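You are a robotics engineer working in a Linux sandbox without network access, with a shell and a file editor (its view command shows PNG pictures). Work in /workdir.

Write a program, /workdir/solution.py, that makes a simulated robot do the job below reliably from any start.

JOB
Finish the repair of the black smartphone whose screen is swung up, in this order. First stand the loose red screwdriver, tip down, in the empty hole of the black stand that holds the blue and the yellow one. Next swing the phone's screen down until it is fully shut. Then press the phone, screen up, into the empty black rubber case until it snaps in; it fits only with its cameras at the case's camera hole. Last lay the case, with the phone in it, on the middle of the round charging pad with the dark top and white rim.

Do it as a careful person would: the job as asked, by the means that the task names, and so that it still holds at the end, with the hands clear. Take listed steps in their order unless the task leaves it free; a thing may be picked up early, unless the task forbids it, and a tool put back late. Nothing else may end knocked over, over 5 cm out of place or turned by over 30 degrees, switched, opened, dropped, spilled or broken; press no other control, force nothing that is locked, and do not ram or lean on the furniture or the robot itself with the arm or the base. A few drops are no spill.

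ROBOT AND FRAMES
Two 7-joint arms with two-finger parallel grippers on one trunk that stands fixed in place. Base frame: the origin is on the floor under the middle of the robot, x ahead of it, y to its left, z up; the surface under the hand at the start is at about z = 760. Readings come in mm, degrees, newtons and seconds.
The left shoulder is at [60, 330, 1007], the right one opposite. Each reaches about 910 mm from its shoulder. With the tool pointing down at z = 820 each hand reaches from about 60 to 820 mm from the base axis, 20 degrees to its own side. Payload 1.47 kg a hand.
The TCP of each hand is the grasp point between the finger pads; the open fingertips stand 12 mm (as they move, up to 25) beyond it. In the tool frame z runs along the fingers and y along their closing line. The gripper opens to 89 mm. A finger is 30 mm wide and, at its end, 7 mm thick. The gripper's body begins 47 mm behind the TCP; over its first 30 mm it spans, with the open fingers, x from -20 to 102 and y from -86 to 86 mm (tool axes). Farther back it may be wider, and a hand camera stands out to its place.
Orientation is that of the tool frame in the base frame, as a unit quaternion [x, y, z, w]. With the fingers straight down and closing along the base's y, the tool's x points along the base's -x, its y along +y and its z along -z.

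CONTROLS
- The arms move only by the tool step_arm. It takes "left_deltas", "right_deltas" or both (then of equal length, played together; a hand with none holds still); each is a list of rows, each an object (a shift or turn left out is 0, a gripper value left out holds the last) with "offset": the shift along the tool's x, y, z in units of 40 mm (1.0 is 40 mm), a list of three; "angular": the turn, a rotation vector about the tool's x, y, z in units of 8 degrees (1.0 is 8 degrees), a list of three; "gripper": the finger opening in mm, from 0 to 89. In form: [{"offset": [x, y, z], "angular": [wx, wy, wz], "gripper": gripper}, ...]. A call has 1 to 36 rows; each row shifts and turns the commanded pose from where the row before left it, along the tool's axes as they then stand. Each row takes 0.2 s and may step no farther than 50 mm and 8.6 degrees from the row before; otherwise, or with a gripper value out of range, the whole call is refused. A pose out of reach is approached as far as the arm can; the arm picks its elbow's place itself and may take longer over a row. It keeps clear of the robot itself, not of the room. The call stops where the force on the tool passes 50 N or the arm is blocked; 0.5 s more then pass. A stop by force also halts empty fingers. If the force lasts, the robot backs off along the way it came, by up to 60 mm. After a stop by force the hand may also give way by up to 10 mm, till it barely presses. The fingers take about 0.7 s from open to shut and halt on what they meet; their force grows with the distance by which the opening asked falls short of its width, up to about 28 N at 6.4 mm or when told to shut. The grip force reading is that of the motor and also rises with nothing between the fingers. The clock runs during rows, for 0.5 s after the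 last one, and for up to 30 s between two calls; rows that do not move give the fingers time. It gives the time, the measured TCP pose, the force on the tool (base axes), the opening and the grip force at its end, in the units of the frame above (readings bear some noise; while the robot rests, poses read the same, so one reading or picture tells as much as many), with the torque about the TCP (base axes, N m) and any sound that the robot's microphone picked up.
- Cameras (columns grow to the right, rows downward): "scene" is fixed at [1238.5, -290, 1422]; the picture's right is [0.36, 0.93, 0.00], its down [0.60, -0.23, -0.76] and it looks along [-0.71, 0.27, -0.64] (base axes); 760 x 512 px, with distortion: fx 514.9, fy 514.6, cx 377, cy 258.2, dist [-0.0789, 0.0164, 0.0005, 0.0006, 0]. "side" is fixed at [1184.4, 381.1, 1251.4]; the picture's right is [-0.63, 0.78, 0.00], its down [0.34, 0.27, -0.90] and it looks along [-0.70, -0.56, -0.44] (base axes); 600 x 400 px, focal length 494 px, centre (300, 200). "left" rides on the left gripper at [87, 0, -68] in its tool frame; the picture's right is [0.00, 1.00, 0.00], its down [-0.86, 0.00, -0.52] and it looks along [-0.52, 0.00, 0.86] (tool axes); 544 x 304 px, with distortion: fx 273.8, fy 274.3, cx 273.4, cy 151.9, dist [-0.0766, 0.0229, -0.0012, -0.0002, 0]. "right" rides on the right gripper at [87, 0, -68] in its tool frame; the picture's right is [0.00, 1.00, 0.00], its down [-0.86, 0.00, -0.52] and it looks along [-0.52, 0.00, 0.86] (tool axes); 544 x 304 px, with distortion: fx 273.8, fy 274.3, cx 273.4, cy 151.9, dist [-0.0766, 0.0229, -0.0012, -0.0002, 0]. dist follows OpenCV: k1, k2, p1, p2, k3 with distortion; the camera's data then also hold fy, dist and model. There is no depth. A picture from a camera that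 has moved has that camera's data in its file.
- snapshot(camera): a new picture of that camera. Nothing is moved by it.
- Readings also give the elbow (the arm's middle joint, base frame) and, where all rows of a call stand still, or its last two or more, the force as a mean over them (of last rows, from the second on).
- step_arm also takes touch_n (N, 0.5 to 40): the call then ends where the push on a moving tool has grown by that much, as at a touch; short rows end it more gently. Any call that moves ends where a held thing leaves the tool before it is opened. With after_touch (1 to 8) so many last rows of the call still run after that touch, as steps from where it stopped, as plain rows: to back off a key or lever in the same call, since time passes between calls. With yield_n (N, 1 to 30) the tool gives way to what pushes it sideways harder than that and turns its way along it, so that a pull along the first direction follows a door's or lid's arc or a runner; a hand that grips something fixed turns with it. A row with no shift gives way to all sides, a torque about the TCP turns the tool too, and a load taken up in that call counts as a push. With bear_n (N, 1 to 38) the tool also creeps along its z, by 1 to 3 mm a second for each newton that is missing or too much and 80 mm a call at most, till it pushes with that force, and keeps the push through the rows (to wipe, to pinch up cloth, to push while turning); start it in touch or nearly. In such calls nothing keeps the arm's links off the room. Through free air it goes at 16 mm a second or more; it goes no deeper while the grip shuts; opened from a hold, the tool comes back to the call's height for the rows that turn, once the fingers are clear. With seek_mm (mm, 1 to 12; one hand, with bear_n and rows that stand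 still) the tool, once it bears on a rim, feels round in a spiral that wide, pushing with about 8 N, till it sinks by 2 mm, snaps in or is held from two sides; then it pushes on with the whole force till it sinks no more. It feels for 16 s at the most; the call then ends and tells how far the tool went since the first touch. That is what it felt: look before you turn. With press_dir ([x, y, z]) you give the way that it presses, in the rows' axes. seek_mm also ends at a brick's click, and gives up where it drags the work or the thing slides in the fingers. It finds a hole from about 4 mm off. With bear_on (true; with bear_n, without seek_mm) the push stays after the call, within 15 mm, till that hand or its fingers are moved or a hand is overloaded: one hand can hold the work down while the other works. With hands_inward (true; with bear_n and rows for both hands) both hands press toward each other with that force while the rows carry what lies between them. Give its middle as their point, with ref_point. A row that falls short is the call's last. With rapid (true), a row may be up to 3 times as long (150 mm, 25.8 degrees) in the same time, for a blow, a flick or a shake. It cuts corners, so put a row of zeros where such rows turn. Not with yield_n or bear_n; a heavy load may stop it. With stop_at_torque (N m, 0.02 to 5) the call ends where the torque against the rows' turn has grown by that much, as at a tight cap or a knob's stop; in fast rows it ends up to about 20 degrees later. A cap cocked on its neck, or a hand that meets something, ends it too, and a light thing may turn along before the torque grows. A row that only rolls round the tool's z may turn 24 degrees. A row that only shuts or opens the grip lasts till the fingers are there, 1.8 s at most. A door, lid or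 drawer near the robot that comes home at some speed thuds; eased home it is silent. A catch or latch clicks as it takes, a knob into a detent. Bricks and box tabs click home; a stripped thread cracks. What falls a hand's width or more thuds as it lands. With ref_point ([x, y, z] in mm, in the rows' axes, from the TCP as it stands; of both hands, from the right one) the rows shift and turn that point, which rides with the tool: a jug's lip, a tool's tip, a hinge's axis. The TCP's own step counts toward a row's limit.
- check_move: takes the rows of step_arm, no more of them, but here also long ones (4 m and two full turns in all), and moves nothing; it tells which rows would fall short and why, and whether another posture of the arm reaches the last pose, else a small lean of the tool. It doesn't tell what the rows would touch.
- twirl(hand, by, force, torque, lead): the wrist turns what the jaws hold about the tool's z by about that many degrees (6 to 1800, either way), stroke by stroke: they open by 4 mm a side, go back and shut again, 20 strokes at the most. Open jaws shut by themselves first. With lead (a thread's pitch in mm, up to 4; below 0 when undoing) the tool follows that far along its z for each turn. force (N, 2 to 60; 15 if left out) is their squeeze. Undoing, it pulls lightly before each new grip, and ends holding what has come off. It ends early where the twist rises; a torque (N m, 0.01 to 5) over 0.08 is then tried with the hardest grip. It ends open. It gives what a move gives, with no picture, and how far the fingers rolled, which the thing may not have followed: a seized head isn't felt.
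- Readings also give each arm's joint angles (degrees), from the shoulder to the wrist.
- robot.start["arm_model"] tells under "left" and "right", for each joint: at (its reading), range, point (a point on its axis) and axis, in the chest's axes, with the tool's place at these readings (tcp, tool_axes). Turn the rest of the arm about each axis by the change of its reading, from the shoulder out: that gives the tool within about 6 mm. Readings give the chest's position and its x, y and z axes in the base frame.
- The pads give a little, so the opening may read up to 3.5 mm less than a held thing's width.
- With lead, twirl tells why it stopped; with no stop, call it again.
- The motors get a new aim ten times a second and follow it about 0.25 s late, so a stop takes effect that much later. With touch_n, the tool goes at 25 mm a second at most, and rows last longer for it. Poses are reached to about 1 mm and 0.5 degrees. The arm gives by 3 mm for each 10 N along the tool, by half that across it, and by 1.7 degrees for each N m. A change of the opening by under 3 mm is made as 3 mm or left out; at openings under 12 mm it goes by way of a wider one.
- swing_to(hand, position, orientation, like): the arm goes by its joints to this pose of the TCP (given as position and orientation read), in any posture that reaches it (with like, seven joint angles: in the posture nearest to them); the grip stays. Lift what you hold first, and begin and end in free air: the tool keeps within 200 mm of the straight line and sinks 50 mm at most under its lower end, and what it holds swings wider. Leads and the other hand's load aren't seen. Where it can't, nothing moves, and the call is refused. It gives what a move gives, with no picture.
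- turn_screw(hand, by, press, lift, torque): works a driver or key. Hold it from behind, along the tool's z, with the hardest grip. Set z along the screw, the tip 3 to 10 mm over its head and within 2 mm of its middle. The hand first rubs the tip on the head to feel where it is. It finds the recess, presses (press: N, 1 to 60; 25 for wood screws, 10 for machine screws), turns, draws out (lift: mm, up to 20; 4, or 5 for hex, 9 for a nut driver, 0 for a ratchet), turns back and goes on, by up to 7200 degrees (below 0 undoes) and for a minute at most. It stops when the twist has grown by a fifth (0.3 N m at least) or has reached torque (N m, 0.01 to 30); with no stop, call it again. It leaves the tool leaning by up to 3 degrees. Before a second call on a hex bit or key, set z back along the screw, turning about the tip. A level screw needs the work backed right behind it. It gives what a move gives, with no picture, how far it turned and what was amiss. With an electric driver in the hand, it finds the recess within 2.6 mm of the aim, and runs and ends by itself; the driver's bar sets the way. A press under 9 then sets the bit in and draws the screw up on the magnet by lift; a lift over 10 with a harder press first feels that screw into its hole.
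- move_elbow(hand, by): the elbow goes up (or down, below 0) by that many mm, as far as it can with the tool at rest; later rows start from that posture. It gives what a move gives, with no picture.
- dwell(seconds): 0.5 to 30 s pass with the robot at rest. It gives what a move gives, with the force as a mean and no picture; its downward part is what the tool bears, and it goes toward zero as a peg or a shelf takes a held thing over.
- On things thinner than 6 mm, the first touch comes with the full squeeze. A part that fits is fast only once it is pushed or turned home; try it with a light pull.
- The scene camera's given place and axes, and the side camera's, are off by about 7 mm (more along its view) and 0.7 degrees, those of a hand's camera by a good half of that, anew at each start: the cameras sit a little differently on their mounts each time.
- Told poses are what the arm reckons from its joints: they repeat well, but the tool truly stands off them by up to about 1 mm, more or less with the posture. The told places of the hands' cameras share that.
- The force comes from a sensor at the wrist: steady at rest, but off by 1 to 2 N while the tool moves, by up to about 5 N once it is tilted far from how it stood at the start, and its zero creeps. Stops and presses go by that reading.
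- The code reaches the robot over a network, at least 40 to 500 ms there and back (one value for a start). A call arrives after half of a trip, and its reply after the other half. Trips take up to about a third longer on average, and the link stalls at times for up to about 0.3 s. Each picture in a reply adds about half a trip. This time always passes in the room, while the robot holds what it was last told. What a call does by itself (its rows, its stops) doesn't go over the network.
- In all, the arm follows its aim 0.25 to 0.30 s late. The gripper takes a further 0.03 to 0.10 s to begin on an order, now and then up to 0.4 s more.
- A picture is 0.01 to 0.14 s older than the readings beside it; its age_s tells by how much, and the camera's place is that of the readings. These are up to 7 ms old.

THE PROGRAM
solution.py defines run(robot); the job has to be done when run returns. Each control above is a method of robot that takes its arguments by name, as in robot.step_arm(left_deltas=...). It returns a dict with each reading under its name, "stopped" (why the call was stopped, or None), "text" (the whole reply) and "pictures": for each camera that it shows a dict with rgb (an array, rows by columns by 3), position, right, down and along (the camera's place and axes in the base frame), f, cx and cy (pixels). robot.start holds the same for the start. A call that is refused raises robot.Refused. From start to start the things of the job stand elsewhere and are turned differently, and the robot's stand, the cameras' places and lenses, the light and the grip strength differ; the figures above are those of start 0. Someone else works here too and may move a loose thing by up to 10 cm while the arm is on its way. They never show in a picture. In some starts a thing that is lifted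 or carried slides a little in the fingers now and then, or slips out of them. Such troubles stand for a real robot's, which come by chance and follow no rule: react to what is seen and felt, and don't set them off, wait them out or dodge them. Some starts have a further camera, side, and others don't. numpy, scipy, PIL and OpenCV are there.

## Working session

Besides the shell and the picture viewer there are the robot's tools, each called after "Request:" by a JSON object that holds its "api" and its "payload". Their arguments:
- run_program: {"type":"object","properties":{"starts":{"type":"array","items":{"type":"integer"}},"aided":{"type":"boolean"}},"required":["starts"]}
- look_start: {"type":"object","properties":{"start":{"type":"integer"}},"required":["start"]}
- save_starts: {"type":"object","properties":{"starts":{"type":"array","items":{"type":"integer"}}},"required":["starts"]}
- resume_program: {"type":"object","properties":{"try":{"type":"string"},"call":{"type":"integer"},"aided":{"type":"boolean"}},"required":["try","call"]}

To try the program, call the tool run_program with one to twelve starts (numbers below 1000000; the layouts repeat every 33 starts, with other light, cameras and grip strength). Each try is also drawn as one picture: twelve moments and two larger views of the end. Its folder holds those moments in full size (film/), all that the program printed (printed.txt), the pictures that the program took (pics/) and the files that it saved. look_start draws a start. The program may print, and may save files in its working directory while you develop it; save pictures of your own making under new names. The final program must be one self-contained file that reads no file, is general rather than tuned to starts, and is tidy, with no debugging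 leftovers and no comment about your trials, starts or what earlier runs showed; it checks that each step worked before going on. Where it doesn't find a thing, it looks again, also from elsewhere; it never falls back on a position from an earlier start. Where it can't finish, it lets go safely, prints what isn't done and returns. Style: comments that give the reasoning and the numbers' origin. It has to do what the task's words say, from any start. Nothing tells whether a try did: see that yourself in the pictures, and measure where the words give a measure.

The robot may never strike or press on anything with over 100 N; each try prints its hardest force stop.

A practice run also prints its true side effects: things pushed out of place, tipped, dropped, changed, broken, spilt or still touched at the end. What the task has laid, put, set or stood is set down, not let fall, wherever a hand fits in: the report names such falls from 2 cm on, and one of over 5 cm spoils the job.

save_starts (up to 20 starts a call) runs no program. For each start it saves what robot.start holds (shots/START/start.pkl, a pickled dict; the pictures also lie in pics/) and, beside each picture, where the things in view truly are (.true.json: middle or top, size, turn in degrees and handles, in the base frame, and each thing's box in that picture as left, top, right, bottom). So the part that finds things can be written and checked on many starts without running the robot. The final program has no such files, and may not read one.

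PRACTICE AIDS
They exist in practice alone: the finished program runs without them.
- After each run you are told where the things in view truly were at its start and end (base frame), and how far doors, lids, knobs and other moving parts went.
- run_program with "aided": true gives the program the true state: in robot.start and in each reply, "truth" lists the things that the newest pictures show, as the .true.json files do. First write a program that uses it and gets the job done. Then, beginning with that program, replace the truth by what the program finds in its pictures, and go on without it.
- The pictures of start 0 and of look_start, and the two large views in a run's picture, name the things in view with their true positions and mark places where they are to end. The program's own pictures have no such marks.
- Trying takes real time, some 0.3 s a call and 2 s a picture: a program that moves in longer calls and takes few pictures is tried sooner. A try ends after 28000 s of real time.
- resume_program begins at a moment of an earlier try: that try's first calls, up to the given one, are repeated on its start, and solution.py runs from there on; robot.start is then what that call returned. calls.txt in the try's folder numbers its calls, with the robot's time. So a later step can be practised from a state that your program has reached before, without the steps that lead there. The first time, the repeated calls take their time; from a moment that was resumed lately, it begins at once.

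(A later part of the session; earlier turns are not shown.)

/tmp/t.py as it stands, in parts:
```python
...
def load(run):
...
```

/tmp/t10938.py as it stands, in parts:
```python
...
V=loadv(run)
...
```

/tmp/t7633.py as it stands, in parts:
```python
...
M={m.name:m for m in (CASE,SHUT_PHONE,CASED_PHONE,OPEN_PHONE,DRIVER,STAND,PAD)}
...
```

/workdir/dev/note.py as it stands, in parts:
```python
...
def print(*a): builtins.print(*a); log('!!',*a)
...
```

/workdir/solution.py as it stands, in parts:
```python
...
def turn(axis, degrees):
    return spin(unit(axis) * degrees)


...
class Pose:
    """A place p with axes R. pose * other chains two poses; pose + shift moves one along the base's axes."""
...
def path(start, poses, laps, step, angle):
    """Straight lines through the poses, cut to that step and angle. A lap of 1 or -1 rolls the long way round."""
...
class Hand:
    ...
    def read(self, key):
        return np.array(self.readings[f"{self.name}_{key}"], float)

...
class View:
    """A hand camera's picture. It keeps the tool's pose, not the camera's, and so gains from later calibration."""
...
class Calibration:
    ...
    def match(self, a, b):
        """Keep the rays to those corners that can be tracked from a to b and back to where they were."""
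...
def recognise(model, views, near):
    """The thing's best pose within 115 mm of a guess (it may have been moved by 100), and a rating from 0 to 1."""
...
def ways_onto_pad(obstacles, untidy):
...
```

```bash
        # An earlier attempt left the two black things together, so each is measured with the other masked out.
        phone = bench.inspect(SHUT_PHONE, phone, case.point(CASED_PHONE.hull))
        views = [view.without(phone and phone.point(SHUT_PHONE.hull)) for view in bench.close_views]
        seen, support = fit(CASED_PHONE, views, case, reaches=(10, 6, 3, 1.5))
        note('refit', CASE, seen, support)
        case = bench.poses[CASE] = seen if support > 0.6 else case
    else:
        case = bench.find(CASE)
        phone = bench.find(SHUT_PHONE, case.point(CASED_PHONE.hull))

    if phone and apart(phone.p, case.p) > 8:
        hand, hold = lower_into_case(bench, phone, case)
    else:  # it lies within the case's outline already, which touch will confirm
        holds = [flat_hold(SHUT_PHONE, flip, OFF_KEYS) for flip in (0, 180)]
        hand, hold = bench.choose([(-min(room_by_stand(bench, case, hold), 15), hold,
                                    [case * hold + 70 * UP, case * hold]) for hold in holds])
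    if not press_home(bench, hand, hold):
        hand.rise(CRUISE)
        bench.find(SHUT_PHONE, bench.poses[CASE].point(CASED_PHONE.hull))
        raise Trouble("the case is still empty")
    bench.poses[CASED_PHONE] = bench.poses[CASE]


EOF
cat > fin/d.py <<'EOF'
# ----------------------------------------------------------------------------------------------------------------------
# Step 4: the case onto the pad
# ----------------------------------------------------------------------------------------------------------------------

CORD_RADIUS = 2.5

# A way onto the pad, in the case's own axes. The case, turned to yaw and held at x = grip, travels at that height,
# comes down back mm behind and aside mm beside its place, and slides there. That place is off mm beside the middle.
Way = collections.namedtuple("Way", "cost yaw grip off back aside height")


def trace_cord(views, top):
    """Points of the pad's cord, which is stiff and may arch over the pad's top.

    Each view marks thin lines that are darker than their sides and as dark as the pad. The cord lies at the height
    where the views agree on such a line.
    """
    lines = []
    for view in views:
        tone = np.log(unblackness(cv2.GaussianBlur(view.rgb, None, 0.7)) + 10)
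        sides = cv2.morphologyEx(tone, cv2.MORPH_CLOSE, cv2.getStructuringElement(cv2.MORPH_ELLIPSE, (11, 11)))
        black = np.median(view.colours(grid(top, 24, 3.0, top[2]), tone)[0])
        line = ramp(sides - tone, 0.1, 0.3) * ramp(black - tone, -0.15, 0.1)
        lines.append(cv2.GaussianBlur(line.astype(np.float32), None, 1.2))

    plane, heights, agreement = grid(top, 140, 1.0, top[2]), np.arange(-8, 45, 1.0), []
    for height in heights:
        line, seen = map(np.array, zip(*(view.colours(plane + height * UP, image)
                                         for view, image in zip(views, lines))))
        mean = np.where(seen, line + 0.02, 1).prod(0) ** (1 / np.maximum(seen.sum(0), 1))
        agreement.append(mean * (seen.sum(0) >= min(3, len(views))))
    agreement = ndimage.gaussian_filter(np.array(agreement), 1.0)
    best, height = agreement.max(0), heights[agreement.argmax(0)]

    # Keep the crest, where it is high enough to meet the case, and of that the runs too long to be chance.
    crest = (best > 0.45) & (best > 0.93 * cv2.dilate(best, np.ones((3, 3)))) & (height > -2)
    points = (plane + height[..., None] * UP)[crest]
    if not len(points):
        return points
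    points = points[np.unique(points // CORD_RADIUS, axis=0, return_index=True)[1]]
    runs = connected_components(cdist(points, points) < 2 * CORD_RADIUS)[1]
    return points[[np.ptp(points[runs == run], axis=0).max() > 12 for run in runs]]


def trace_blocks(views, top):
    """Borders of black blocks, such as the plug, that all views show 18 mm over the pad; put at the case's height."""
    plane = grid(top, 200, 2.0, top[2] + 18)
    shade, seen = map(np.array, zip(*(view.colours(plane, dark(view.rgb)) for view in views)))
    solid = (np.where(seen, shade, 1).min(0) > 0.4) & (seen.sum(0) >= min(3, len(views)))
    solid = ndimage.binary_opening(solid & (np.linalg.norm(plane - top, axis=2) > 55), np.ones((6, 6)))
    return plane[solid & ~ndimage.binary_erosion(solid)][::2] - 13 * UP


def trace_clutter(views, top):
    """Points, 6 mm apart, where the bench round the pad isn't bare: the views show edges there."""
    plane = grid(top, 280, 2.0, TABLE)
    rough, count = 0, 0
    for view in views:
        colour, seen = view.colours(plane)
        seen = cv2.erode(seen.astype(np.uint8), np.ones((7, 7)))
        edge = cv2.morphologyEx(cv2.GaussianBlur(colour, None, 0.8), cv2.MORPH_GRADIENT, np.ones((5, 5))).max(2)
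        rough, count = rough + seen * ramp(edge, 15, 40), count + seen
    # What no view shows comes out at 0.5, as untidy.
    rough = (rough + 0.1) / (count + 0.2) * (np.linalg.norm(plane - top, axis=2) > 55)
    return plane[::3, ::3][rough[::3, ::3] > 0.4]


def intrusions(obstacles, places):
    """How far, in mm, obstacles reach into the room needed at each place: by the case as it comes down, by the
    case as it slides, passing under what is higher than it, and by the fingers. Coming down needs most margin."""
    relative = obstacles - places[:, :, None]
    beside, over = CASE_BOX.distance(relative), obstacles[:, 2] - CASED_PHONE.thickness - 1
    under = np.where(over > 0, np.hypot(np.maximum(beside, 0), over), np.maximum(beside, 2.5 * over))
    relative[..., 1] = np.abs(relative[..., 1]) - np.maximum(obstacles[:, 2], 0) / 5  # fingers spread upward
    fingers = Box(-15, 15, 30, 48).distance(relative)
    return [np.maximum(margin + CORD_RADIUS - room.min(2, initial=99), 0)
            for margin, room in ((3.5, beside), (1.5, under), (2.5, fingers))]


def ways_onto_pad(obstacles, untidy):
    """The best way onto the pad for each 30 degrees of yaw. Points are taken from the middle of the pad's top.

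    A cord that is pushed drags the pad along, and one under the case tilts it. So a way is charged most for
    intrusions, and a little for all that departs from plainly setting the case down, held at its middle.
    """
    places = grid((-81, 0), (81, 39), 3.0, 0)  # the pad's middle has the index (54, 13)
    height = np.clip(obstacles[:, 2].max(initial=0) + PAD_HEIGHT + 7, 42, 60)
    ways = []
    for yaw in range(0, 360, 6):
        local, floor = obstacles @ turn(UP, yaw), untidy @ turn(UP, yaw)
        coming_down, sliding, gripping = intrusions(local[Box(-190, 76, -90, 90).distance(local) < 10], places)
        for back, aside in itertools.product((0, 30, 60, 84, 108), (0, -15, 15, -30, 30)):
            swept = Box(-76 - back, 76, min(aside, 0) - 39, max(aside, 0) + 39, 14)
            effort = np.hypot(back, 2 * aside) / 50 + np.sum(swept.distance(floor) < 10) / 80
            share = np.linspace(1, 0, 1 + int(max(back, abs(aside)) / 3))
            for off, grip in itertools.product(range(-9, 10, 3), (-9, -18, -27, -39, -51)):
                i = np.round(54 - share * back / 3).astype(int)
                j = np.round(13 + (off + share * aside) / 3).astype(int)
                landing = 4 * coming_down[i[0], j[0]] + 2 * gripping[i[0] + grip // 3, j[0]]
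                rubbing = np.sum(sliding[i, j] / 2 + gripping[i + grip // 3, j])
                cost = landing + rubbing + effort + 0.4 * abs(off) + 0.05 * off ** 2 + (grip / 28) ** 2
                ways.append(Way(cost, yaw, grip, off, back, aside, height))
    return [min(way for way in ways if way.yaw // 30 == sector) for sector in range(12)]


def study_pad(bench):
    """Find the pad, look at it from three more sides, and work out the ways onto it."""
    pad = bench.find(PAD)
    views, top = list(bench.close_views), pad.p + PAD_HEIGHT * UP
    hand = bench.hands_near(top)[0]
    bench.make_room(hand)
    for yaw in (125, 0, -125):
        view = hand.look_at(top, bearing(top - hand.shoulder) + yaw, 0)
        views += [view] if view else []
    pad = bench.poses[PAD] = fit(PAD, views, pad)[0]
    top = pad.p + PAD_HEIGHT * UP
    untidy = trace_clutter(views, top)
    bench.ways = ways_onto_pad(np.r_[trace_cord(views, top), trace_blocks(views, top)] - top, untidy - top)
    bench.untidy = untidy[np.linalg.norm(untidy - top, axis=1) > 165]  # nearer things are traced, or flat


def on_pad(pad, yaw, along, across, height=PAD_HEIGHT):
    """The case's pose at that yaw, shifted from the pad's middle along its own axes."""
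    return Pose(pad.p + turn(UP, yaw) @ [along, across, height], turn(UP, yaw))


def slide_home(bench, hand, home):
    """Bring the held case to its place, 1.5 mm clear so as not to drag the pad, then set it down and let go."""
    if apart(hand.held.p, home.p) > 3:
        height = max(hand.held.p[2], home.p[2]) + 1.5
        hand.go(hand.placing(hand.held.level(height)), step=5, angle=2)
        hand.touch(hand.placing(home.at_height(height)), 4, step=4)
        note('slid', CASED_PHONE, hand.held, hand.held.p - home.p, hand.read('force'))
        hand.touch(hand.pose.at_height(hand.placing(home).p[2] - 1), 2.5, step=1)
    bench.poses[CASED_PHONE] = hand.held.level(home.p[2])
    hand.release()
    hand.go(hand.pose + 60 * UP, step=15)


def peek_at_pad(bench, hand):
    """Check, past the held case, that the pad is still there, and whether the case has drooped in the fingers."""
    pad, view = bench.poses[PAD], hand.look(past_load=False)
    seen, support = fit(PAD, [view.without(hand.held.point(CASED_PHONE.hull))], pad)
    note('peek', PAD, seen, support, seen.p - pad.p)
    if support < 0.4 or apart(seen.p, pad.p) > 5:
        bench.ways = None
        raise Trouble("the pad is not where it was")
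    held, support = fit(CASED_PHONE, [view], hand.held, np.array([20, 1, 3, 0.02, 6, 1, 0.3]), (10, 6, 3, 1.5, 1.5))
    note('droop', CASED_PHONE, held, held.tilt, support)
    if support > 0.8 and held.tilt > 2.3:  # one picture tells the tilt to about 2 degrees
        hand.load_pose = hand.pose.inverse() * held


def carry_to_pad(bench, case):
    pad, options = bench.poses[PAD], []
    for way, flip in itertools.product(bench.ways, (0, 180)):
        hold = flat_hold(CASED_PHONE, flip, way.grip)
        entry, home = on_pad(pad, way.yaw, -way.back, way.off + way.aside), on_pad(pad, way.yaw, 0, way.off)
        # On the way the case halts 80 mm to one side, with the pad before the camera.
        peeks = [on_pad(pad, way.yaw, -25 * hold.R[0, 0] - way.grip, aside, way.height) for aside in (-80, 80)]
        peek = max(peeks, key=lambda pose: min(room_by_stand(bench, pose, hold), 20) * 20 - apart(pose.p, case.p))
        # What stands further off may be tall, like a bottle, so being low near it is charged as well.
        low = [(CASE_BOX, peek), (CASE_BOX, entry), *((box, entry * hold) for box in HAND_OUTLINE)]
        risk = np.sum(np.min([box.distance(pose.local(bench.untidy)) for box, pose in low], axis=0) < 15) / 6
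        goals = [peek, entry.at_height(peek.p[2]), entry, home]
        options += [(way.cost + risk + cost, (way, hold, route), poses)
                    for cost, route, poses in flat_routes(bench, case, hold, TABLE + 42, goals)]
    hand, (way, hold, (start, via, peek, above, entry, home)) = bench.choose(options)
    note('way', None, None, [round(float(x), 1) for x in way], round(hold.yaw), hand.name, [start, via, peek, above, home], hold)
    bench.way = way, hold
    pick_flat(bench, hand, CASED_PHONE, hold)
    hand.go(hand.placing(start), step=10)
    hand.go(hand.placing(via), hand.placing(peek), step=30, angle=7)
    peek_at_pad(bench, hand)
    hand.go(hand.placing(above), step=25)
    hand.touch(hand.placing(entry + -0.5 * UP), 2.5, step=3)
    note('down', CASED_PHONE, hand.held, hand.held.p - entry.p, hand.read('force'))
    slide_home(bench, hand, home)


def shift_on_pad(bench, case):
    """Take a case that lies partly on the pad to its place without lifting it, as the cord may be over it."""
    way, hold = bench.way
    home = on_pad(bench.poses[PAD], way.yaw, 0, way.off)
    hand, _ = bench.choose([(0, None, [case * hold + 70 * UP, case * hold, home * hold])])
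    pick_flat(bench, hand, CASED_PHONE, hold)
    slide_home(bench, hand, home)


def lies_on_middle(bench, case, within):
    """Whether the last close look shows the case flat, near the pad's middle, and the green charging sign on it.

    The pad may have shifted under it, so it is measured again by the strips of its rim that show beside the case.
    """
    views = [view.without(case.point(CASED_PHONE.hull)) for view in bench.close_views]
    guesses = [Pose(p, np.eye(3)).at_height(TABLE) for p in case.point(grid((0, 0), (24, 8), 8.0, 0)).reshape(-1, 3)]
    pad, support = max((fit(PAD_RIM, views, guess, reaches=(6, 3, 1.5, 1.5)) for guess in guesses),
                       key=lambda result: result[1])
    if support > 0.7:
        bench.poses[PAD] = pad
    screen = case.point(grid((0, 0), 22, 1.0, CASED_PHONE.thickness))
    sign = max(green(view.colours(screen)[0]).sum() for view in views)  # in square mm; the whole sign has 260
    note('laid', CASED_PHONE, case, case.tilt, 'green', sign)
    note('pad', PAD, pad, support, case.local(pad.p))
    return sign > 60 and apart(case.p, bench.poses[PAD].p) < within and case.tilt < 5


def lay_on_pad(bench):
    if not bench.ways:
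        study_pad(bench)
    case = bench.find(CASED_PHONE)
    within = 14  # the 9 mm that a way may give to the cord, and 5 for the pad's shifting and for measuring
    partly_on = bench.way and CASE_BOX.distance(case.local(bench.poses[PAD].p)) < 36
    if not partly_on or bench.attempt == 3:  # where shifting has failed twice, another way is tried
        carry_to_pad(bench, case)
    elif lies_on_middle(bench, case, within):
        return
    else:
        shift_on_pad(bench, case)
        within = 18  # what is left now is the cord's doing, and more pushing would only move the pad
    if not lies_on_middle(bench, bench.find(CASED_PHONE), within):
        raise Trouble("the case isn't flat on the middle of the pad")


# ----------------------------------------------------------------------------------------------------------------------
# The job
# ----------------------------------------------------------------------------------------------------------------------

STEPS = [("stand the red screwdriver in its hole", stand_driver), ("shut the phone's screen", shut_screen),
         ("press the phone into its case", case_phone), ("lay the case on the charging pad", lay_on_pad)]
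ATTEMPTS = 10


def let_go(bench):
    """Set down what is held, keep its place for the next look, and lift both hands clear."""
    for hand in bench.hands:
        if hand.holds:
            try:
                hand.put_back()
            except Trouble:
                if hand.holds:  # the way back is barred: straight down onto whatever is there
                    hand.move([hand.pose.at_height(TABLE + 10)], step=3, touch_n=3)
        if hand.load:
            bench.poses[hand.load] = hand.held.level()
            hand.release()
        hand.rise(CRUISE)


def accomplish(robot, bench, name, step):
    """Begin a step again and again till it has worked; False if it never does."""
    for attempt in range(ATTEMPTS):
        bench.attempt = attempt
        try:
            step(bench)
            return True
        except (Trouble, robot.Refused, ValueError) as trouble:  # the last where pictures give nothing to measure
            print(f"Trying to {name}: {trouble}.")
            let_go(bench)
    return False


def run(robot):
    bench = Bench(robot)
    for number, (name, step) in enumerate(STEPS):
        if not accomplish(robot, bench, name, step):
            print("Not done: " + "; ".join(undone for undone, _ in STEPS[number:]) + ".")
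            break
    for hand in bench.hands:
        hand.park()
EOF
cat > mk.sh <<'EOF'
#!/bin/bash
# ./mk.sh final  -> clean build ; ./mk.sh [extras] -> with log
cd /workdir
if [ "$1" = final ]; then cat fin/a.py fin/b.py fin/c.py fin/d.py | grep -v -E "^ *note\(" > solution.py
else cat fin/a.py fin/b.py fin/c.py fin/d.py dev/note.py "$@" > solution.py; fi
python3 -m py_compile solution.py && echo built
EOF
sed -i 's/grip_pose/load_pose/g; s/model\.turns/model.period/g; s/'"'"'driver stand'"'"':/'"'"'screwdriver stand'"'"':/' dev/note.py
./mk.sh final; wc solution.py; awk 'length>120{print FILENAME": "FNR": "length}' solution.py; python3 -m pyflakes solution.py 2>&1 | head; cat dev/ld2.py | head -50; ls dev; grep -n "grip_pose\|\.place\b\|level(" dev/x_*.py
```

```text
built
 1724 11255 85925 solution.py
python3.13: No module named pyflakes
import glob,json,sys,os,pickle
sys.path.insert(0,'/workdir')
from sheet import sheet
np.set_printoptions(precision=1, suppress=True, linewidth=170)
def note(*a): pass
def loadv(run):
    out={}
    for d in pickle.load(open(run+'/views.pkl','rb')):
        T=Pose(d['p'],d['R']); P=d['pic']
        cam=Pose(*d['cam']) if 'cam' in d else T.inverse()*Pose(P['position'],np.transpose([P[a] for a in ('right','down','along')]))*Pose(d['mount'][:3],spin(d['mount'][3:]))
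        v=View(P,type('H',(),dict(pose=T,opening=d['w'],camera=cam))()); v.d=d; out[d['n']]=v
    return out
_NAMES={'case':('black phone case',180),'phone in its case':('black phone case',180),'open phone':('black smartphone',180),'shut phone':('black smartphone',180),'red screwdriver':('red precision screwdriver',-90),'driver stand':('black driver stand',90),'charging pad':('charging pad',0)}
def true_pose(v,m):
    n,dy=_NAMES[m.name]; t=v.d['truth'][n]; c=np.array(t.get('centre',t.get('top')),float)
    c[2]-={'case':5,'phone in its case':5,'red screwdriver':6,'driver stand':21,'charging pad':10}.get(m.name,3)
    return Pose(c,turn(UP,t['yaw']+dy))
def draw(v,m=None,pose=None,s=2,mask=False):
    im=v.rgb[...,::-1].copy()
    if mask: im[v.clear==0]=im[v.clear==0]*0.6+[60,0,60]
    im=cv2.resize(np.clip(255*(im/255)**0.7,0,255).astype(np.uint8),None,fx=s,fy=s,interpolation=cv2.INTER_CUBIC)
    if m is not None:
        o=m.outline; eye=pose.local(v.place); f=((eye[:2]-o[:,:2])*o[:,4:]).sum(1)>0
        for u in v.pixels(pose.point(np.c_[o[:,:2],np.where(f,o[:,2],o[:,3])]))[0]: cv2.circle(im,tuple(int(x) for x in (u+0.5)*s),1,(0,255,255),-1)
    return im
def load15(run):
    def pic(f):
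        d=json.load(open(f[:-4]+'.json')); d['rgb']=cv2.imread(f)[...,::-1]; return d
    D=json.load(open(run+'/data.json')); M={'left':np.zeros(6),'right':np.zeros(6)}
    fs=[f for f in sorted(glob.glob(run+'/pics/*.png')) if not os.path.basename(f).startswith('000')]
    V=[]
    for h in M:
        d=pic(f'{run}/pics/000_{h}.png'); R=tool(180); v=View(d,M[h],Pose(np.array(d['position'])-R@CAMERA_AT,R),89); v.tag='survey'; v.hand=h; V.append(v)
    for f,(tag,h,p,R,w) in zip(fs,D['tags']):
        v=View(pic(f),M[h],Pose(p,np.array(R)),w); v.tag=tag; v.hand=h; V.append(v)
    for v in V: v.d={'truth':D['truth']}
    for h in M: calibrate([v for v in V if v.tag=='survey' and v.hand==h])
    return V
RUNS=sorted(glob.glob('/workdir/runs/015_*'))
def pairs_of(run):
    """(model, [two views]) for every 'recognise' line with a true pose nearby"""
    import re
    V=loadv(run); ns=sorted(V); out=[]
    M={m.name:m for m in (CASE,SHUT_PHONE,CASED_PHONE,OPEN_PHONE,DRIVER,STAND,PAD)}
    for l in open(run+'/log.txt'):
        m=re.match(r't\d+ #(\d+) recognise (.*?) \[(.*?)\] yaw (\S+) ERR \[(.*?)\]',l)
        if m:
            n=int(m[1]); e=np.array(m[5].split(),float); p=np.array(m[3].split(),float)
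            if np.hypot(*e[:2])<8:
                k=[x for x in ns if x<=n][-2:]; out.append((M[m[2]],[V[x] for x in k],Pose(p,turn(UP,float(m[4]))),n))
c1.py
c2.py
c3.py
cal2.py
cal3.py
calset.py
com.py
e1.py
e2.py
e3.py
e4.py
e5.py
kin0.py
ld.py
ld2.py
lib0.py
note.py
pads.pkl
padset.py
show.sh
t1.py
t2.py
t3.py
t4.py
t5.py
t6.py
t7.py
t_kin.py
vis0.py
x_cal.py
x_drop.py
x_first.py
x_icon.py
x_off.py
x_set.py
x_slide.py
x_slip.py
x_snap.py
x_survey.py
x_wig.py
dev/x_drop.py:9:        hit=[i for i,p in enumerate(fine) if apart((p*self.grip_pose).p,g)<d and (p*self.grip_pose).p[2]>TABLE+18]
dev/x_drop.py:13:            log('DROP',self.load.name,d,(self.pose*self.grip_pose).p-g); del _D[self.load]
dev/x_off.py:6:        if 'gp' in _U: hand.grip_pose=_U['gp']
dev/x_off.py:7:        _w(hand,case,reaches,least); _U['gp']=hand.grip_pose
dev/x_off.py:8:        x,y,a=_U['off']; hand.grip_pose=hand.grip_pose*Pose([-x,-y,0],turn(UP,-a)); log('OFF',x,y,a)
```

```bash
cd /workdir && cat > dev/lint.py <<'EOF'
import ast,builtins,symtable,sys,re
src=open('/workdir/solution.py').read()
top=symtable.symtable(src,'s','exec')
G={s.get_name() for s in top.get_symbols() if s.is_assigned() or s.is_imported() or s.is_namespace()}
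used=set()
def walk(t):
    for s in t.get_symbols():
        n=s.get_name()
        if s.is_referenced(): 
            if s.is_global() or t is top:
                used.add(n)
                if n not in G and not hasattr(builtins,n): print('undefined',n,'in',t.get_name())
        elif t.get_type()=='function' and s.is_local() and n not in('_','self') and not n.startswith('.'):
            def inner(c): return any((n in c.get_identifiers() and c.lookup(n).is_free()) or inner(c2) for c2 in [None] if False) or (n in c.get_identifiers() and c.lookup(n).is_free())
            if not any(inner(c) for c in t.get_children()): print('unused',n,'in',t.get_name())
    for c in t.get_children(): walk(c)
walk(top)
print('unused globals',G-used)
tree=ast.parse(src)
defs={n.name for c in ast.walk(tree) if isinstance(c,ast.ClassDef) for n in c.body if isinstance(n,ast.FunctionDef)}
attrs={n.attr for n in ast.walk(tree) if isinstance(n,ast.Attribute) and isinstance(n.ctx,ast.Load)}
stored={n.attr for n in ast.walk(tree) if isinstance(n,ast.Attribute) and isinstance(n.ctx,ast.Store)}
print('unused methods',{d for d in defs-attrs if not d.startswith('__')},'unused attrs',stored-attrs)
print('foreign attrs',sorted(attrs-defs-stored))
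EOF
python3 dev/lint.py
cat > /tmp/reg.py <<'EOF'
import glob,pickle,time,types,sys,re
import numpy as np
sys.path.insert(0,'/workdir')
def mod(files):
    m=types.ModuleType('m'); s=''.join(open('/workdir/'+f).read() for f in files); m.note=lambda *a:None
    exec(s,m.__dict__); return m
O=mod(['old/src_042/%s.py'%k for k in 'm0 v0 v1 v2 j0 j1 j2 j9'.split()]); N=mod(['solution.py'])
def views(m,run):
    out={}
    for d in pickle.load(open(run+'/views.pkl','rb')):
        out[d['n']]=m.View(d['pic'],type('H',(),dict(pose=m.Pose(d['p'],d['R']),opening=d['w'],camera=m.Pose(*d['cam'])))())
    return out
K={'case':'CASE','shut phone':'SHUT_PHONE','phone in its case':'CASED_PHONE','open phone':'OPEN_PHONE','red screwdriver':'DRIVER','driver stand':'STAND','charging pad':'PAD'}
for run in ['/workdir/runs/042_start96','/workdir/runs/042_start79']:
    VO,VN=views(O,run),views(N,run); ns=sorted(VO); seen=set()
    for l in open(run+'/log.txt'):
        m=re.match(r't\d+ #(\d+) recognise (.*?) \[(.*?)\] yaw (\S+)',l)
        if m and m[2] not in seen:
            seen.add(m[2]); n=int(m[1]); p=np.array(m[3].split(),float); k=[x for x in ns if x<=n][-2:]; r=[]
            for M,V in((O,VO),(N,VN)):
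                t=time.time(); r.append((*M.recognise(getattr(M,K[m[2]]),[V[x] for x in k],M.Pose(p+[3,2,0],M.turn(M.UP,float(m[4])))),time.time()-t))
            print(m[2],np.abs(r[0][0].p-r[1][0].p).max().round(4),round(r[0][0].yaw-r[1][0].yaw,4),round(r[0][1]-r[1][1],4),round(r[0][2],1),round(r[1][2],1))
            if m[2]=='charging pad':
                k=k+[x for x in ns if x>n][:3]; top=r[0][0].p+[0,0,10]; w=[]
                for M,V,cl in((O,VO,'clutter'),(N,VN,'trace_clutter')):
                    vs=[V[x] for x in k]; w.append(np.array(M.ways_onto_pad(np.r_[M.trace_cord(vs,top),M.trace_blocks(vs,top)]-top,getattr(M,cl)(vs,top)-top)))
                print('ways',np.abs(w[0]-w[1]).max())
print(N.ways_onto_pad(np.zeros((0,3)),np.zeros((0,3)))[0])
EOF
python3 /tmp/reg.py
```

```text
unused change in wrist_ways
unused turns in wrist_ways
unused profile in __init__
unused side in __init__
unused good in match
unused radius in handle_outline
unused views in search
unused spots in search
unused yaw in search
unused model in fit
unused readings in __init__
unused sounds in __init__
unused hidden in inspect
unused hidden in guesses
unused colour in rod_in
unused rods in rod_in
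unused phone in way_round_screen
unused middle in way_round_screen
unused room in way_round_screen
unused phone in screen_arc
unused flip in screen_arc
unused rods in room_by_stand
unused hold in flat_routes
unused case in peeks_at_case
unused side in peeks_at_case
unused risk in carry_to_pad
unused globals {'run'}
unused methods set() unused attrs set()
foreign attrs ['BORDER_REPLICATE', 'GaussianBlur', 'INTER_LINEAR', 'INTER_NEAREST', 'MORPH_CLOSE', 'MORPH_ELLIPSE', 'MORPH_GRADIENT', 'OUTLOOKS', 'PLANE', 'Refused', 'SHIFTS', 'SPREAD', 'STEP', 'T', 'abs', 'add', 'all', 'any', 'append', 'arange', 'arccos', 'arctan2', 'argmax', 'argsort', 'array', 'as_matrix', 'as_quat', 'as_rotvec', 'asarray', 'aside', 'astype', 'average', 'back', 'binary_erosion', 'binary_opening', 'box', 'broadcast_to', 'c_', 'calcOpticalFlowPyrLK', 'chain', 'check_move', 'clip', 'concatenate', 'convexHull', 'copy', 'copysign', 'cos', 'cost', 'cross', 'cumsum', 'cycle', 'degrees', 'diag', 'dilate', 'dstack', 'erode', 'eye', 'fillConvexPoly', 'filter2D', 'float32', 'from_matrix', 'from_quat', 'from_rotvec', 'full', 'gaussian_filter', 'gaussian_filter1d', 'get', 'getStructuringElement', 'goodFeaturesToTrack', 'grip', 'height', 'hypot', 'image', 'index', 'inf', 'int32', 'interp', 'join', 'less', 'linalg', 'linspace', 'log', 'max', 'maximum', 'mean', 'median', 'meshgrid', 'min', 'minimum', 'more', 'morphologyEx', 'namedtuple', 'norm', 'off', 'ones', 'outer', 'permutations', 'prod', 'product', 'ptp', 'r_', 'radians', 'remap', 'repeat', 'reshape', 'round', 'seen', 'shade', 'shape', 'sign', 'sin', 'snapshot', 'solve', 'sort', 'stack', 'start', 'step_arm', 'subtract', 'sum', 'swing_to', 'take_along_axis', 'tile', 'tolist', 'tool', 'transpose', 'uint8', 'unique', 'unravel_index', 'update', 'where', 'x', 'zeros']
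driver stand 0.0 0.0 0.0 1.8 1.7
open phone 0.0 0.0 0.0 4.2 4.5
red screwdriver 0.0 0.0 0.0 10.1 10.3
case 0.0 0.0 0.0 2.7 2.6
shut phone 0.0 0.0 0.0 1.4 1.5
charging pad 0.0 0.0 0.0 0.1 0.1
ways 0.0
phone in its case 0.0 0.0 0.0 1.4 1.4
driver stand 0.0 0.0 0.0 1.7 1.8
open phone 0.0 0.0 0.0 3.8 3.7
red screwdriver 0.0 0.0 0.0 9.4 9.1
case 0.0 0.0 0.0 2.4 2.4
shut phone 0.0 0.0 0.0 1.4 1.2
charging pad 0.0 0.0 0.0 0.1 0.1
ways 0.0
phone in its case 0.0 0.0 0.0 1.3 1.3
Way(cost=np.float64(0.10331632653061226), yaw=0, grip=-9, off=0, back=0, aside=0, height=np.float64(42.0))
```

```bash
cd /workdir && sed -i 's/grip_pose/load_pose/g' dev/x_*.py && for f in drop off slide survey first; do echo "--- $f"; cat dev/x_$f.py; done; ./mk.sh
```

```text
--- drop
# deliberate drops: each model once, where it first comes within a random distance of its goal
_D={}
_move=Hand.move
def _dropmove(self,poses,laps=None,step=45,angle=8,**o):
    if self.holds and self.load in _D and not o:
        line=path(self.pose,poses,laps or [0]*len(poses),step,angle); goal,d=_D[self.load]
        fine=path(self.pose,poses,laps or [0]*len(poses),4,angle)
        g=np.array(_T[goal].get('centre',_T[goal].get('top')),float)
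        hit=[i for i,p in enumerate(fine) if apart((p*self.load_pose).p,g)<d and (p*self.load_pose).p[2]>TABLE+18]
        if hit and hit[0]>0:
            k=int(np.argmin([np.linalg.norm(p.p-fine[hit[0]].p) for p in line]))
            self.send(to_rows(line[:max(k,1)]+path(line[max(k,1)-1],[fine[hit[0]]],[0],45,8)[1:])); self.trail+=[self.pose]
            log('DROP',self.load.name,d,(self.pose*self.load_pose).p-g); del _D[self.load]
            self.send([{'gripper':min(self.opening+9,89)}]); self.send([{'gripper':0}]); return 'the held thing left the tool'
    return _move(self,poses,laps,step,angle,**o)
Hand.move=_dropmove
_run0=_run
def _run(robot):
    rng=np.random.default_rng(int(abs(sum(robot.start['left_position'])+sum(robot.start['right_position']))*10)+SEED)
    if 'p' in WHAT: _D[SHUT_PHONE]=('black phone case',rng.uniform(*P_RANGE))
    if 'c' in WHAT: _D[CASED_PHONE]=('charging pad',rng.uniform(*C_RANGE))
    if 'd' in WHAT: _D[DRIVER]=('black driver stand',rng.uniform(*D_RANGE))
    else: STEPS[0]=('look',check_stand)
    _run0(robot)
SEED=2; WHAT='d'; P_RANGE=(5,60); C_RANGE=(10,300); D_RANGE=(60,420)
--- off
# deliberate misplacement of the phone over the case
OFFS=[(0,3.5,0),(0,-3,0),(3,3,0),(0,0,3),(-4,-2.5,2),(0,6,0)]
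_w=watch_phone; _U={}
def watch_phone(hand,case,reaches,least):
    if least and not _U.get('released'):
        if 'gp' in _U: hand.load_pose=_U['gp']
        _w(hand,case,reaches,least); _U['gp']=hand.load_pose
        x,y,a=_U['off']; hand.load_pose=hand.load_pose*Pose([-x,-y,0],turn(UP,-a)); log('OFF',x,y,a)
    else: _w(hand,case,reaches,least)
_ph=press_home
def press_home(*a):
    _U['released']=True; return _ph(*a)
_run0=_run
def _run(robot):
    key=round(robot.start['left_position'][2],1); log('key',key)
    import json
    _U['off']=OFFS[KEYS.index(key)] if key in KEYS else OFFS[0]

    _run0(robot)
KEYS=[1085.5, 1054.2, 1052.2, 1065.7, 1028.6, 1085.3]
--- slide
def _run(robot):
    readings=dict(robot.start)
    name='right'
    class H(Hand):
        def __init__(s): s.robot,s.name,s.readings,s.sounds,s.load,s.trail=robot,name,readings,[],None,[]
    hand=H(); k=[0]
    def st(tag,cam='scene'):
        r=robot.snapshot(camera=cam); p=_T.get('wireless charging pad',{}); c=_T.get('black phone case',{})
        log(tag,hand.pose.p,'pad',p.get('centre'),p.get('yaw'),_T.get('charging pad',{}).get('top'),'case',c.get('centre'),c.get('tilt'),hand.read('force'))
    st('start'); st('start',name); hand.go(hand.pose+1.5*UP); base=hand.pose
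    for d in (15,25,35,42,48,54,60):
        hand.move([base+d*heading(204)],step=4,touch_n=4); st(d); st(d,name)
    hand.touch(base+60*heading(204)+-2.5*UP,2.5,step=1); st('down')
    hand.release(); st('release'); st('release',name)
    for z in (10,25,60): hand.go(base+60*heading(204)+z*UP); st('up%d'%z); st('up',name)
--- survey
def _run(robot):
    bench=Bench(robot)
    for m in (STAND,DRIVER,OPEN_PHONE,CASE,PAD):
        g=next(bench.guesses(m,None),None)
--- first
del STEPS[1:]
built
```

Request:
{"api": "run_program", "payload": {"starts": [69,81,129,128], "aided": true}}

```text
start 69: the program ran to its end; ended at 367 s after 198 calls; force stops 0; side effects: none; picture: runs/043_start69/film.png
truly, at the start (base frame, mm): red precision screwdriver middle [310.0, 550.0, 766.0], turned -90.0 degrees; front driver stand hole top [462.0, 160.0, 764.0], turned -90.0 degrees; phone screen middle [388.0, 411.0, 804.0], turned to 95.0 degrees (shut 0.0, open 115.0); black phone case middle [350.0, 205.0, 765.0], turned -83.0 degrees; charging pad top [627.0, 225.0, 770.0], turned 177.0 degrees; yellow precision screwdriver middle [520.0, 162.0, 819.0], turned -90.0 degrees; blue precision screwdriver middle [492.0, 162.0, 819.0], turned -90.0 degrees; tiny power chip middle [50.0, 768.0, 763.0], turned -36.0 degrees; black driver stand middle [490.0, 160.0, 781.0], turned -90.0 degrees; square processor chip middle [75.0, 780.0, 763.0], turned -82.0 degrees; black memory chip middle [54.0, 802.0, 763.0], turned -59.0 degrees; blue repaired board middle [60.0, 850.0, 764.0], turned -78.0 degrees; salmon soldering mat middle [-2.0, 825.0, 761.0], turned -90.0 degrees; wireless charging pad cord middle [619.0, 211.0, 791.0]; yellow oil bottle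 cap middle [218.0, 885.0, 828.0], turned -90.0 degrees; cut shield lid middle [50.0, 890.0, 763.0], turned -13.0 degrees
truly, at the end (base frame, mm): red precision screwdriver middle [464.0, 162.0, 819.0], turned 116.0 degrees; front driver stand hole top [462.0, 160.0, 764.0], turned -90.0 degrees; phone screen middle [628.0, 224.0, 778.0], turned to -0.0 degrees (shut 0.0, open 115.0); black phone case middle [628.0, 224.0, 775.0], turned 54.0 degrees; charging pad top [627.0, 225.0, 770.0], turned 177.0 degrees; masking tape piece middle [488.0, 452.0, 777.0], turned -90.0 degrees; masking tape piece middle [488.0, 474.0, 777.0], turned -90.0 degrees; taped screen pouch middle [489.0, 460.0, 773.0], turned -89.0 degrees; masking tape piece middle [501.0, 448.0, 777.0], turned -90.0 degrees; silver bubble pouch middle [464.0, 464.0, 761.0], turned -88.0 degrees; navy screen pouch middle [480.0, 465.0, 766.0], turned -88.0 degrees; black speaker module middle [458.0, 285.0, 772.0], turned -152.0 degrees; red phone battery middle [453.0, 284.0, 768.0], turned -94.0 degrees; black card tray middle [482.0, 614.0, 772.0], turned -19.0 degrees; brown flex cable middle [520.0, 357.0, 762.0], turned -90.0 degrees; opened phone middle [463.0, 284.0, 767.0], turned -94.0 degrees
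truly, parts that move: phone screen turns from 0 (shut) to 115 (open) degrees: 95 at the start, -0 to 95 on the way, -0 at the end; battery connector turns from 0 (shut) to 45 (open) degrees: 0 at the start, 0 to 0 on the way, 0 at the end; screen connector turns from 0 (shut) to 45 (open) degrees: 0 at the start, 0 to 0 on the way, 0 at the end; case side button slides from 0 (shut) to 1 (open) mm: -0 at the start, -0 to -0 on the way, -0 at the end; right mouse button slides from 0 (shut) to 1 (open) mm: -0 at the start, -0 to -0 on the way, -0 at the end; left mouse button slides from 0 (shut) to 1 (open) mm: -0 at the start, -0 to -0 on the way, -0 at the end; mouse wheel turns from 0 (shut) to 360 (open) degrees: -0 at the start, -0 to -0 on the way, -0 at the end; phone power key slides from 0 (shut) to 1 (open) mm: -0 at the start, -0 to -0 on the way, -0 at the end

start 81: the program ran to its end; ended at 510 s after 251 calls; force stops 0; side effects: none; picture: runs/043_start81/film.png
truly, at the start (base frame, mm): red precision screwdriver middle [310.0, 350.0, 766.0], turned -90.0 degrees; front driver stand hole top [462.0, -40.0, 764.0], turned -90.0 degrees; phone screen middle [388.0, 211.0, 804.0], turned to 95.0 degrees (shut 0.0, open 115.0); black phone case middle [298.0, 9.0, 765.0], turned -72.0 degrees; charging pad top [632.0, 70.0, 770.0], turned 174.0 degrees; blue precision screwdriver middle [492.0, -38.0, 819.0], turned -90.0 degrees; yellow precision screwdriver middle [520.0, -38.0, 819.0], turned -90.0 degrees; black driver stand middle [490.0, -40.0, 781.0], turned -90.0 degrees; grey loudspeaker middle [519.0, 50.0, 763.0], turned -90.0 degrees; clear zip bag middle [540.0, 57.0, 765.0], its own corners [[469.0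, 61.0, 775.0], [502.0, -4.0, 767.0], [612.0, 53.0, 761.0], [578.0, 118.0, 763.0]], 100% lying open; wireless charging pad cord middle [626.0, 31.0, 785.0]; black speaker module middle [458.0, 85.0, 772.0], turned -152.0 degrees; opened phone middle [463.0, 83.0, 767.0], turned -94.0 degrees; red phone battery middle [453.0, 84.0, 768.0], turned -94.0 degrees; black sub board middle [529.0, 90.0, 762.0], turned -90.0 degrees; flat screen pouch middle [463.0, 84.0, 762.0], turned -89.0 degrees
truly, at the end (base frame, mm): red precision screwdriver middle [467.0, -43.0, 818.0], turned 65.0 degrees; front driver stand hole top [462.0, -40.0, 764.0], turned -90.0 degrees; phone screen middle [635.0, 72.0, 778.0], turned to -0.0 degrees (shut 0.0, open 115.0); black phone case middle [635.0, 72.0, 775.0], turned 114.0 degrees; charging pad top [632.0, 70.0, 770.0], turned 174.0 degrees; right mouse button middle [348.0, 540.0, 780.0], slid to -0.0 (shut 0.0, open 1.0); black computer mouse middle [324.0, 523.0, 777.0], turned -112.0 degrees; left mouse button middle [321.0, 551.0, 781.0], slid to -0.0 (shut 0.0, open 1.0); microscope head middle [438.0, 741.0, 972.0], slid to -0.0 (shut 0.0, open 50.0); mouse wheel middle [335.0, 550.0, 778.0], turned to -0.0 degrees (shut 0.0, open 360.0); patterned cloth scrap middle [319.0, 500.0, 760.0], its own corners [[305.0, 575.0, 760.0], [251.0, 464.0, 760.0], [334.0, 424.0, 760.0], [388.0, 535.0, 760.0]], 100% lying open; black card tray middle [482.0, 414.0, 772.0], turned -19.0 degrees; stripped phone chassis middle [479.0, 456.0, 769.0], turned -88.0 degrees; green main board middle [489.0, 462.0, 772.0], turned -110.0 degrees; white paper slip middle [461.0, 420.0, 760.0], its own corners [[424.0, 492.0, 760.0], [413.0,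 356.0, 760.0], [497.0, 349.0, 760.0], [508.0, 485.0, 760.0]], 100% lying open; black back cover middle [470.0, 438.0, 763.0], turned -86.0 degrees
truly, parts that move: phone screen turns from 0 (shut) to 115 (open) degrees: 95 at the start, -0 to 95 on the way, -0 at the end; right mouse button slides from 0 (shut) to 1 (open) mm: -0 at the start, -0 to -0 on the way, -0 at the end; microscope head slides from 0 (shut) to 50 (open) mm: -0 at the start, -0 to -0 on the way, -0 at the end; left mouse button slides from 0 (shut) to 1 (open) mm: -0 at the start, -0 to -0 on the way, -0 at the end; mouse wheel turns from 0 (shut) to 360 (open) degrees: -0 at the start, -0 to -0 on the way, -0 at the end; battery connector turns from 0 (shut) to 45 (open) degrees: 0 at the start, 0 to 0 on the way, 0 at the end; screen connector turns from 0 (shut) to 45 (open) degrees: 0 at the start, 0 to 0 on the way, 0 at the end; case side button slides from 0 (shut) to 1 (open) mm: -0 at the start, -0 to -0 on the way, -0 at the end

start 129: the program ran to its end; ended at 364 s after 164 calls; force stops 0; side effects: none; picture: runs/043_start129/film.png
truly, at the start (base frame, mm): red precision screwdriver middle [573.0, 205.0, 766.0], turned -135.0 degrees; front driver stand hole top [404.0, -178.0, 764.0], turned -135.0 degrees; phone screen middle [530.0, 52.0, 804.0], turned to 95.0 degrees (shut 0.0, open 115.0); black phone case middle [355.0, -30.0, 765.0], turned 31.0 degrees; charging pad top [603.0, -219.0, 770.0], turned 35.0 degrees; blue precision screwdriver middle [428.0, -198.0, 819.0], turned -135.0 degrees; yellow precision screwdriver middle [447.0, -218.0, 819.0], turned -135.0 degrees; black phone battery middle [500.0, 87.0, 763.0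], turned -143.0 degrees; black smartphone middle [507.0, 82.0, 763.0], turned -143.0 degrees; black driver stand middle [424.0, -198.0, 781.0], turned -135.0 degrees; screen connector middle [524.0, 72.0, 764.0], turned to 0.0 degrees (shut 0.0, open 45.0); battery connector middle [507.0, 59.0, 764.0], turned to 0.0 degrees (shut 0.0, open 45.0); black speaker module middle [490.0, -87.0, 772.0], turned 163.0 degrees; red phone battery middle [486.0, -84.0, 768.0], turned -139.0 degrees; opened phone middle [493.0, -92.0, 767.0], turned -139.0 degrees; case side button middle [311.0, -10.0, 765.0], slid to -0.0 (shut 0.0, open 1.0)
truly, at the end (base frame, mm): red precision screwdriver middle [410.0, -179.0, 818.0], turned 72.0 degrees; front driver stand hole top [404.0, -178.0, 764.0], turned -135.0 degrees; phone screen middle [594.0, -217.0, 779.0], turned to -0.0 degrees (shut 0.0, open 115.0); black phone case middle [594.0, -217.0, 775.0], turned 72.0 degrees; charging pad top [604.0, -219.0, 770.0], turned 33.0 degrees; yellow precision screwdriver middle [447.0, -218.0, 819.0], turned -135.0 degrees; blue precision screwdriver middle [428.0, -198.0, 819.0], turned -135.0 degrees; black driver stand middle [424.0, -198.0, 781.0], turned -135.0 degrees; wireless charging pad plug middle [601.0, -346.0, 772.0], turned -135.0 degrees; case side button middle [549.0, -231.0, 775.0], slid to -0.0 (shut 0.0, open 1.0)
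truly, parts that move: phone screen turns from 0 (shut) to 115 (open) degrees: 95 at the start, -0 to 95 on the way, -0 at the end; screen connector turns from 0 (shut) to 45 (open) degrees: 0 at the start, 0 to 0 on the way, 0 at the end; battery connector turns from 0 (shut) to 45 (open) degrees: 0 at the start, 0 to 0 on the way, 0 at the end; case side button slides from 0 (shut) to 1 (open) mm: -0 at the start, -0 to -0 on the way, -0 at the end; right mouse button slides from 0 (shut) to 1 (open) mm: -0 at the start, -0 to -0 on the way, -0 at the end; left mouse button slides from 0 (shut) to 1 (open) mm: -0 at the start, -0 to -0 on the way, -0 at the end; alcohol pump dish slides from 0 (shut) to 6 (open) mm: -0 at the start, -0 to -0 on the way, -0 at the end; fifth organiser lid turns from 0 (shut) to 120 (open) degrees: -0 at the start, -0 to -0 on the way, -0 at the end

start 128: the program ran to its end; ended at 372 s after 170 calls; force stops 0; side effects: none; picture: runs/043_start128/film.png
truly, at the start (base frame, mm): red precision screwdriver middle [608.0, 240.0, 766.0], turned -135.0 degrees; front driver stand hole top [440.0, -143.0, 764.0], turned -135.0 degrees; phone screen middle [565.0, 87.0, 804.0], turned to 95.0 degrees (shut 0.0, open 115.0); black phone case middle [365.0, -23.0, 765.0], turned -65.0 degrees; charging pad top [639.0, -184.0, 770.0], turned 36.0 degrees; blue precision screwdriver middle [463.0, -163.0, 819.0], turned -135.0 degrees; yellow precision screwdriver middle [483.0, -182.0, 819.0], turned -135.0 degrees; black driver stand middle [460.0, -163.0, 781.0], turned -135.0 degrees; black speaker module middle [525.0, -51.0, 772.0], turned 163.0 degrees; red phone battery middle [521.0, -49.0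, 768.0], turned -139.0 degrees; opened phone middle [528.0, -57.0, 767.0], turned -139.0 degrees; grey loudspeaker middle [544.0, -120.0, 763.0], turned -135.0 degrees; flat screen pouch middle [529.0, -56.0, 762.0], turned -134.0 degrees; clear zip bag middle [566.0, -126.0, 766.0], its own corners [[521.0, -71.0, 775.0], [495.0, -140.0, 770.0], [610.0, -182.0, 761.0], [624.0, -118.0, 774.0]], 100% lying open; black sub board middle [579.0, -98.0, 762.0], turned -135.0 degrees; case side button middle [388.0, 19.0, 765.0], slid to -0.0 (shut 0.0, open 1.0)
truly, at the end (base frame, mm): red precision screwdriver middle [440.0, -149.0, 817.0], turned -1.0 degrees; front driver stand hole top [440.0, -143.0, 764.0], turned -135.0 degrees; phone screen middle [633.0, -184.0, 779.0], turned to -0.0 degrees (shut 0.0, open 115.0); black phone case middle [633.0, -184.0, 775.0], turned 72.0 degrees; charging pad top [641.0, -183.0, 770.0], turned 30.0 degrees; yellow precision screwdriver middle [483.0, -182.0, 819.0], turned -135.0 degrees; blue precision screwdriver middle [463.0, -163.0, 819.0], turned -135.0 degrees; black driver stand middle [460.0, -163.0, 781.0], turned -135.0 degrees; wireless charging pad plug middle [636.0, -311.0, 772.0], turned -135.0 degrees
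truly, parts that move: phone screen turns from 0 (shut) to 115 (open) degrees: 95 at the start, -0 to 95 on the way, -0 at the end; case side button slides from 0 (shut) to 1 (open) mm: -0 at the start, -0 to -0 on the way, -0 at the end; battery connector turns from 0 (shut) to 45 (open) degrees: 0 at the start, 0 to 0 on the way, 0 at the end; screen connector turns from 0 (shut) to 45 (open) degrees: 0 at the start, 0 to 0 on the way, 0 at the end; right mouse button slides from 0 (shut) to 1 (open) mm: -0 at the start, -0 to -0 on the way, -0 at the end; left mouse button slides from 0 (shut) to 1 (open) mm: -0 at the start, -0 to -0 on the way, -0 at the end; mouse wheel turns from 0 (shut) to 360 (open) degrees: -0 at the start, -0 to -0 on the way, -0 at the end; phone power key slides from 0 (shut) to 1 (open) mm: -0 at the start, -0 to -0 on the way, -0 at the end
```

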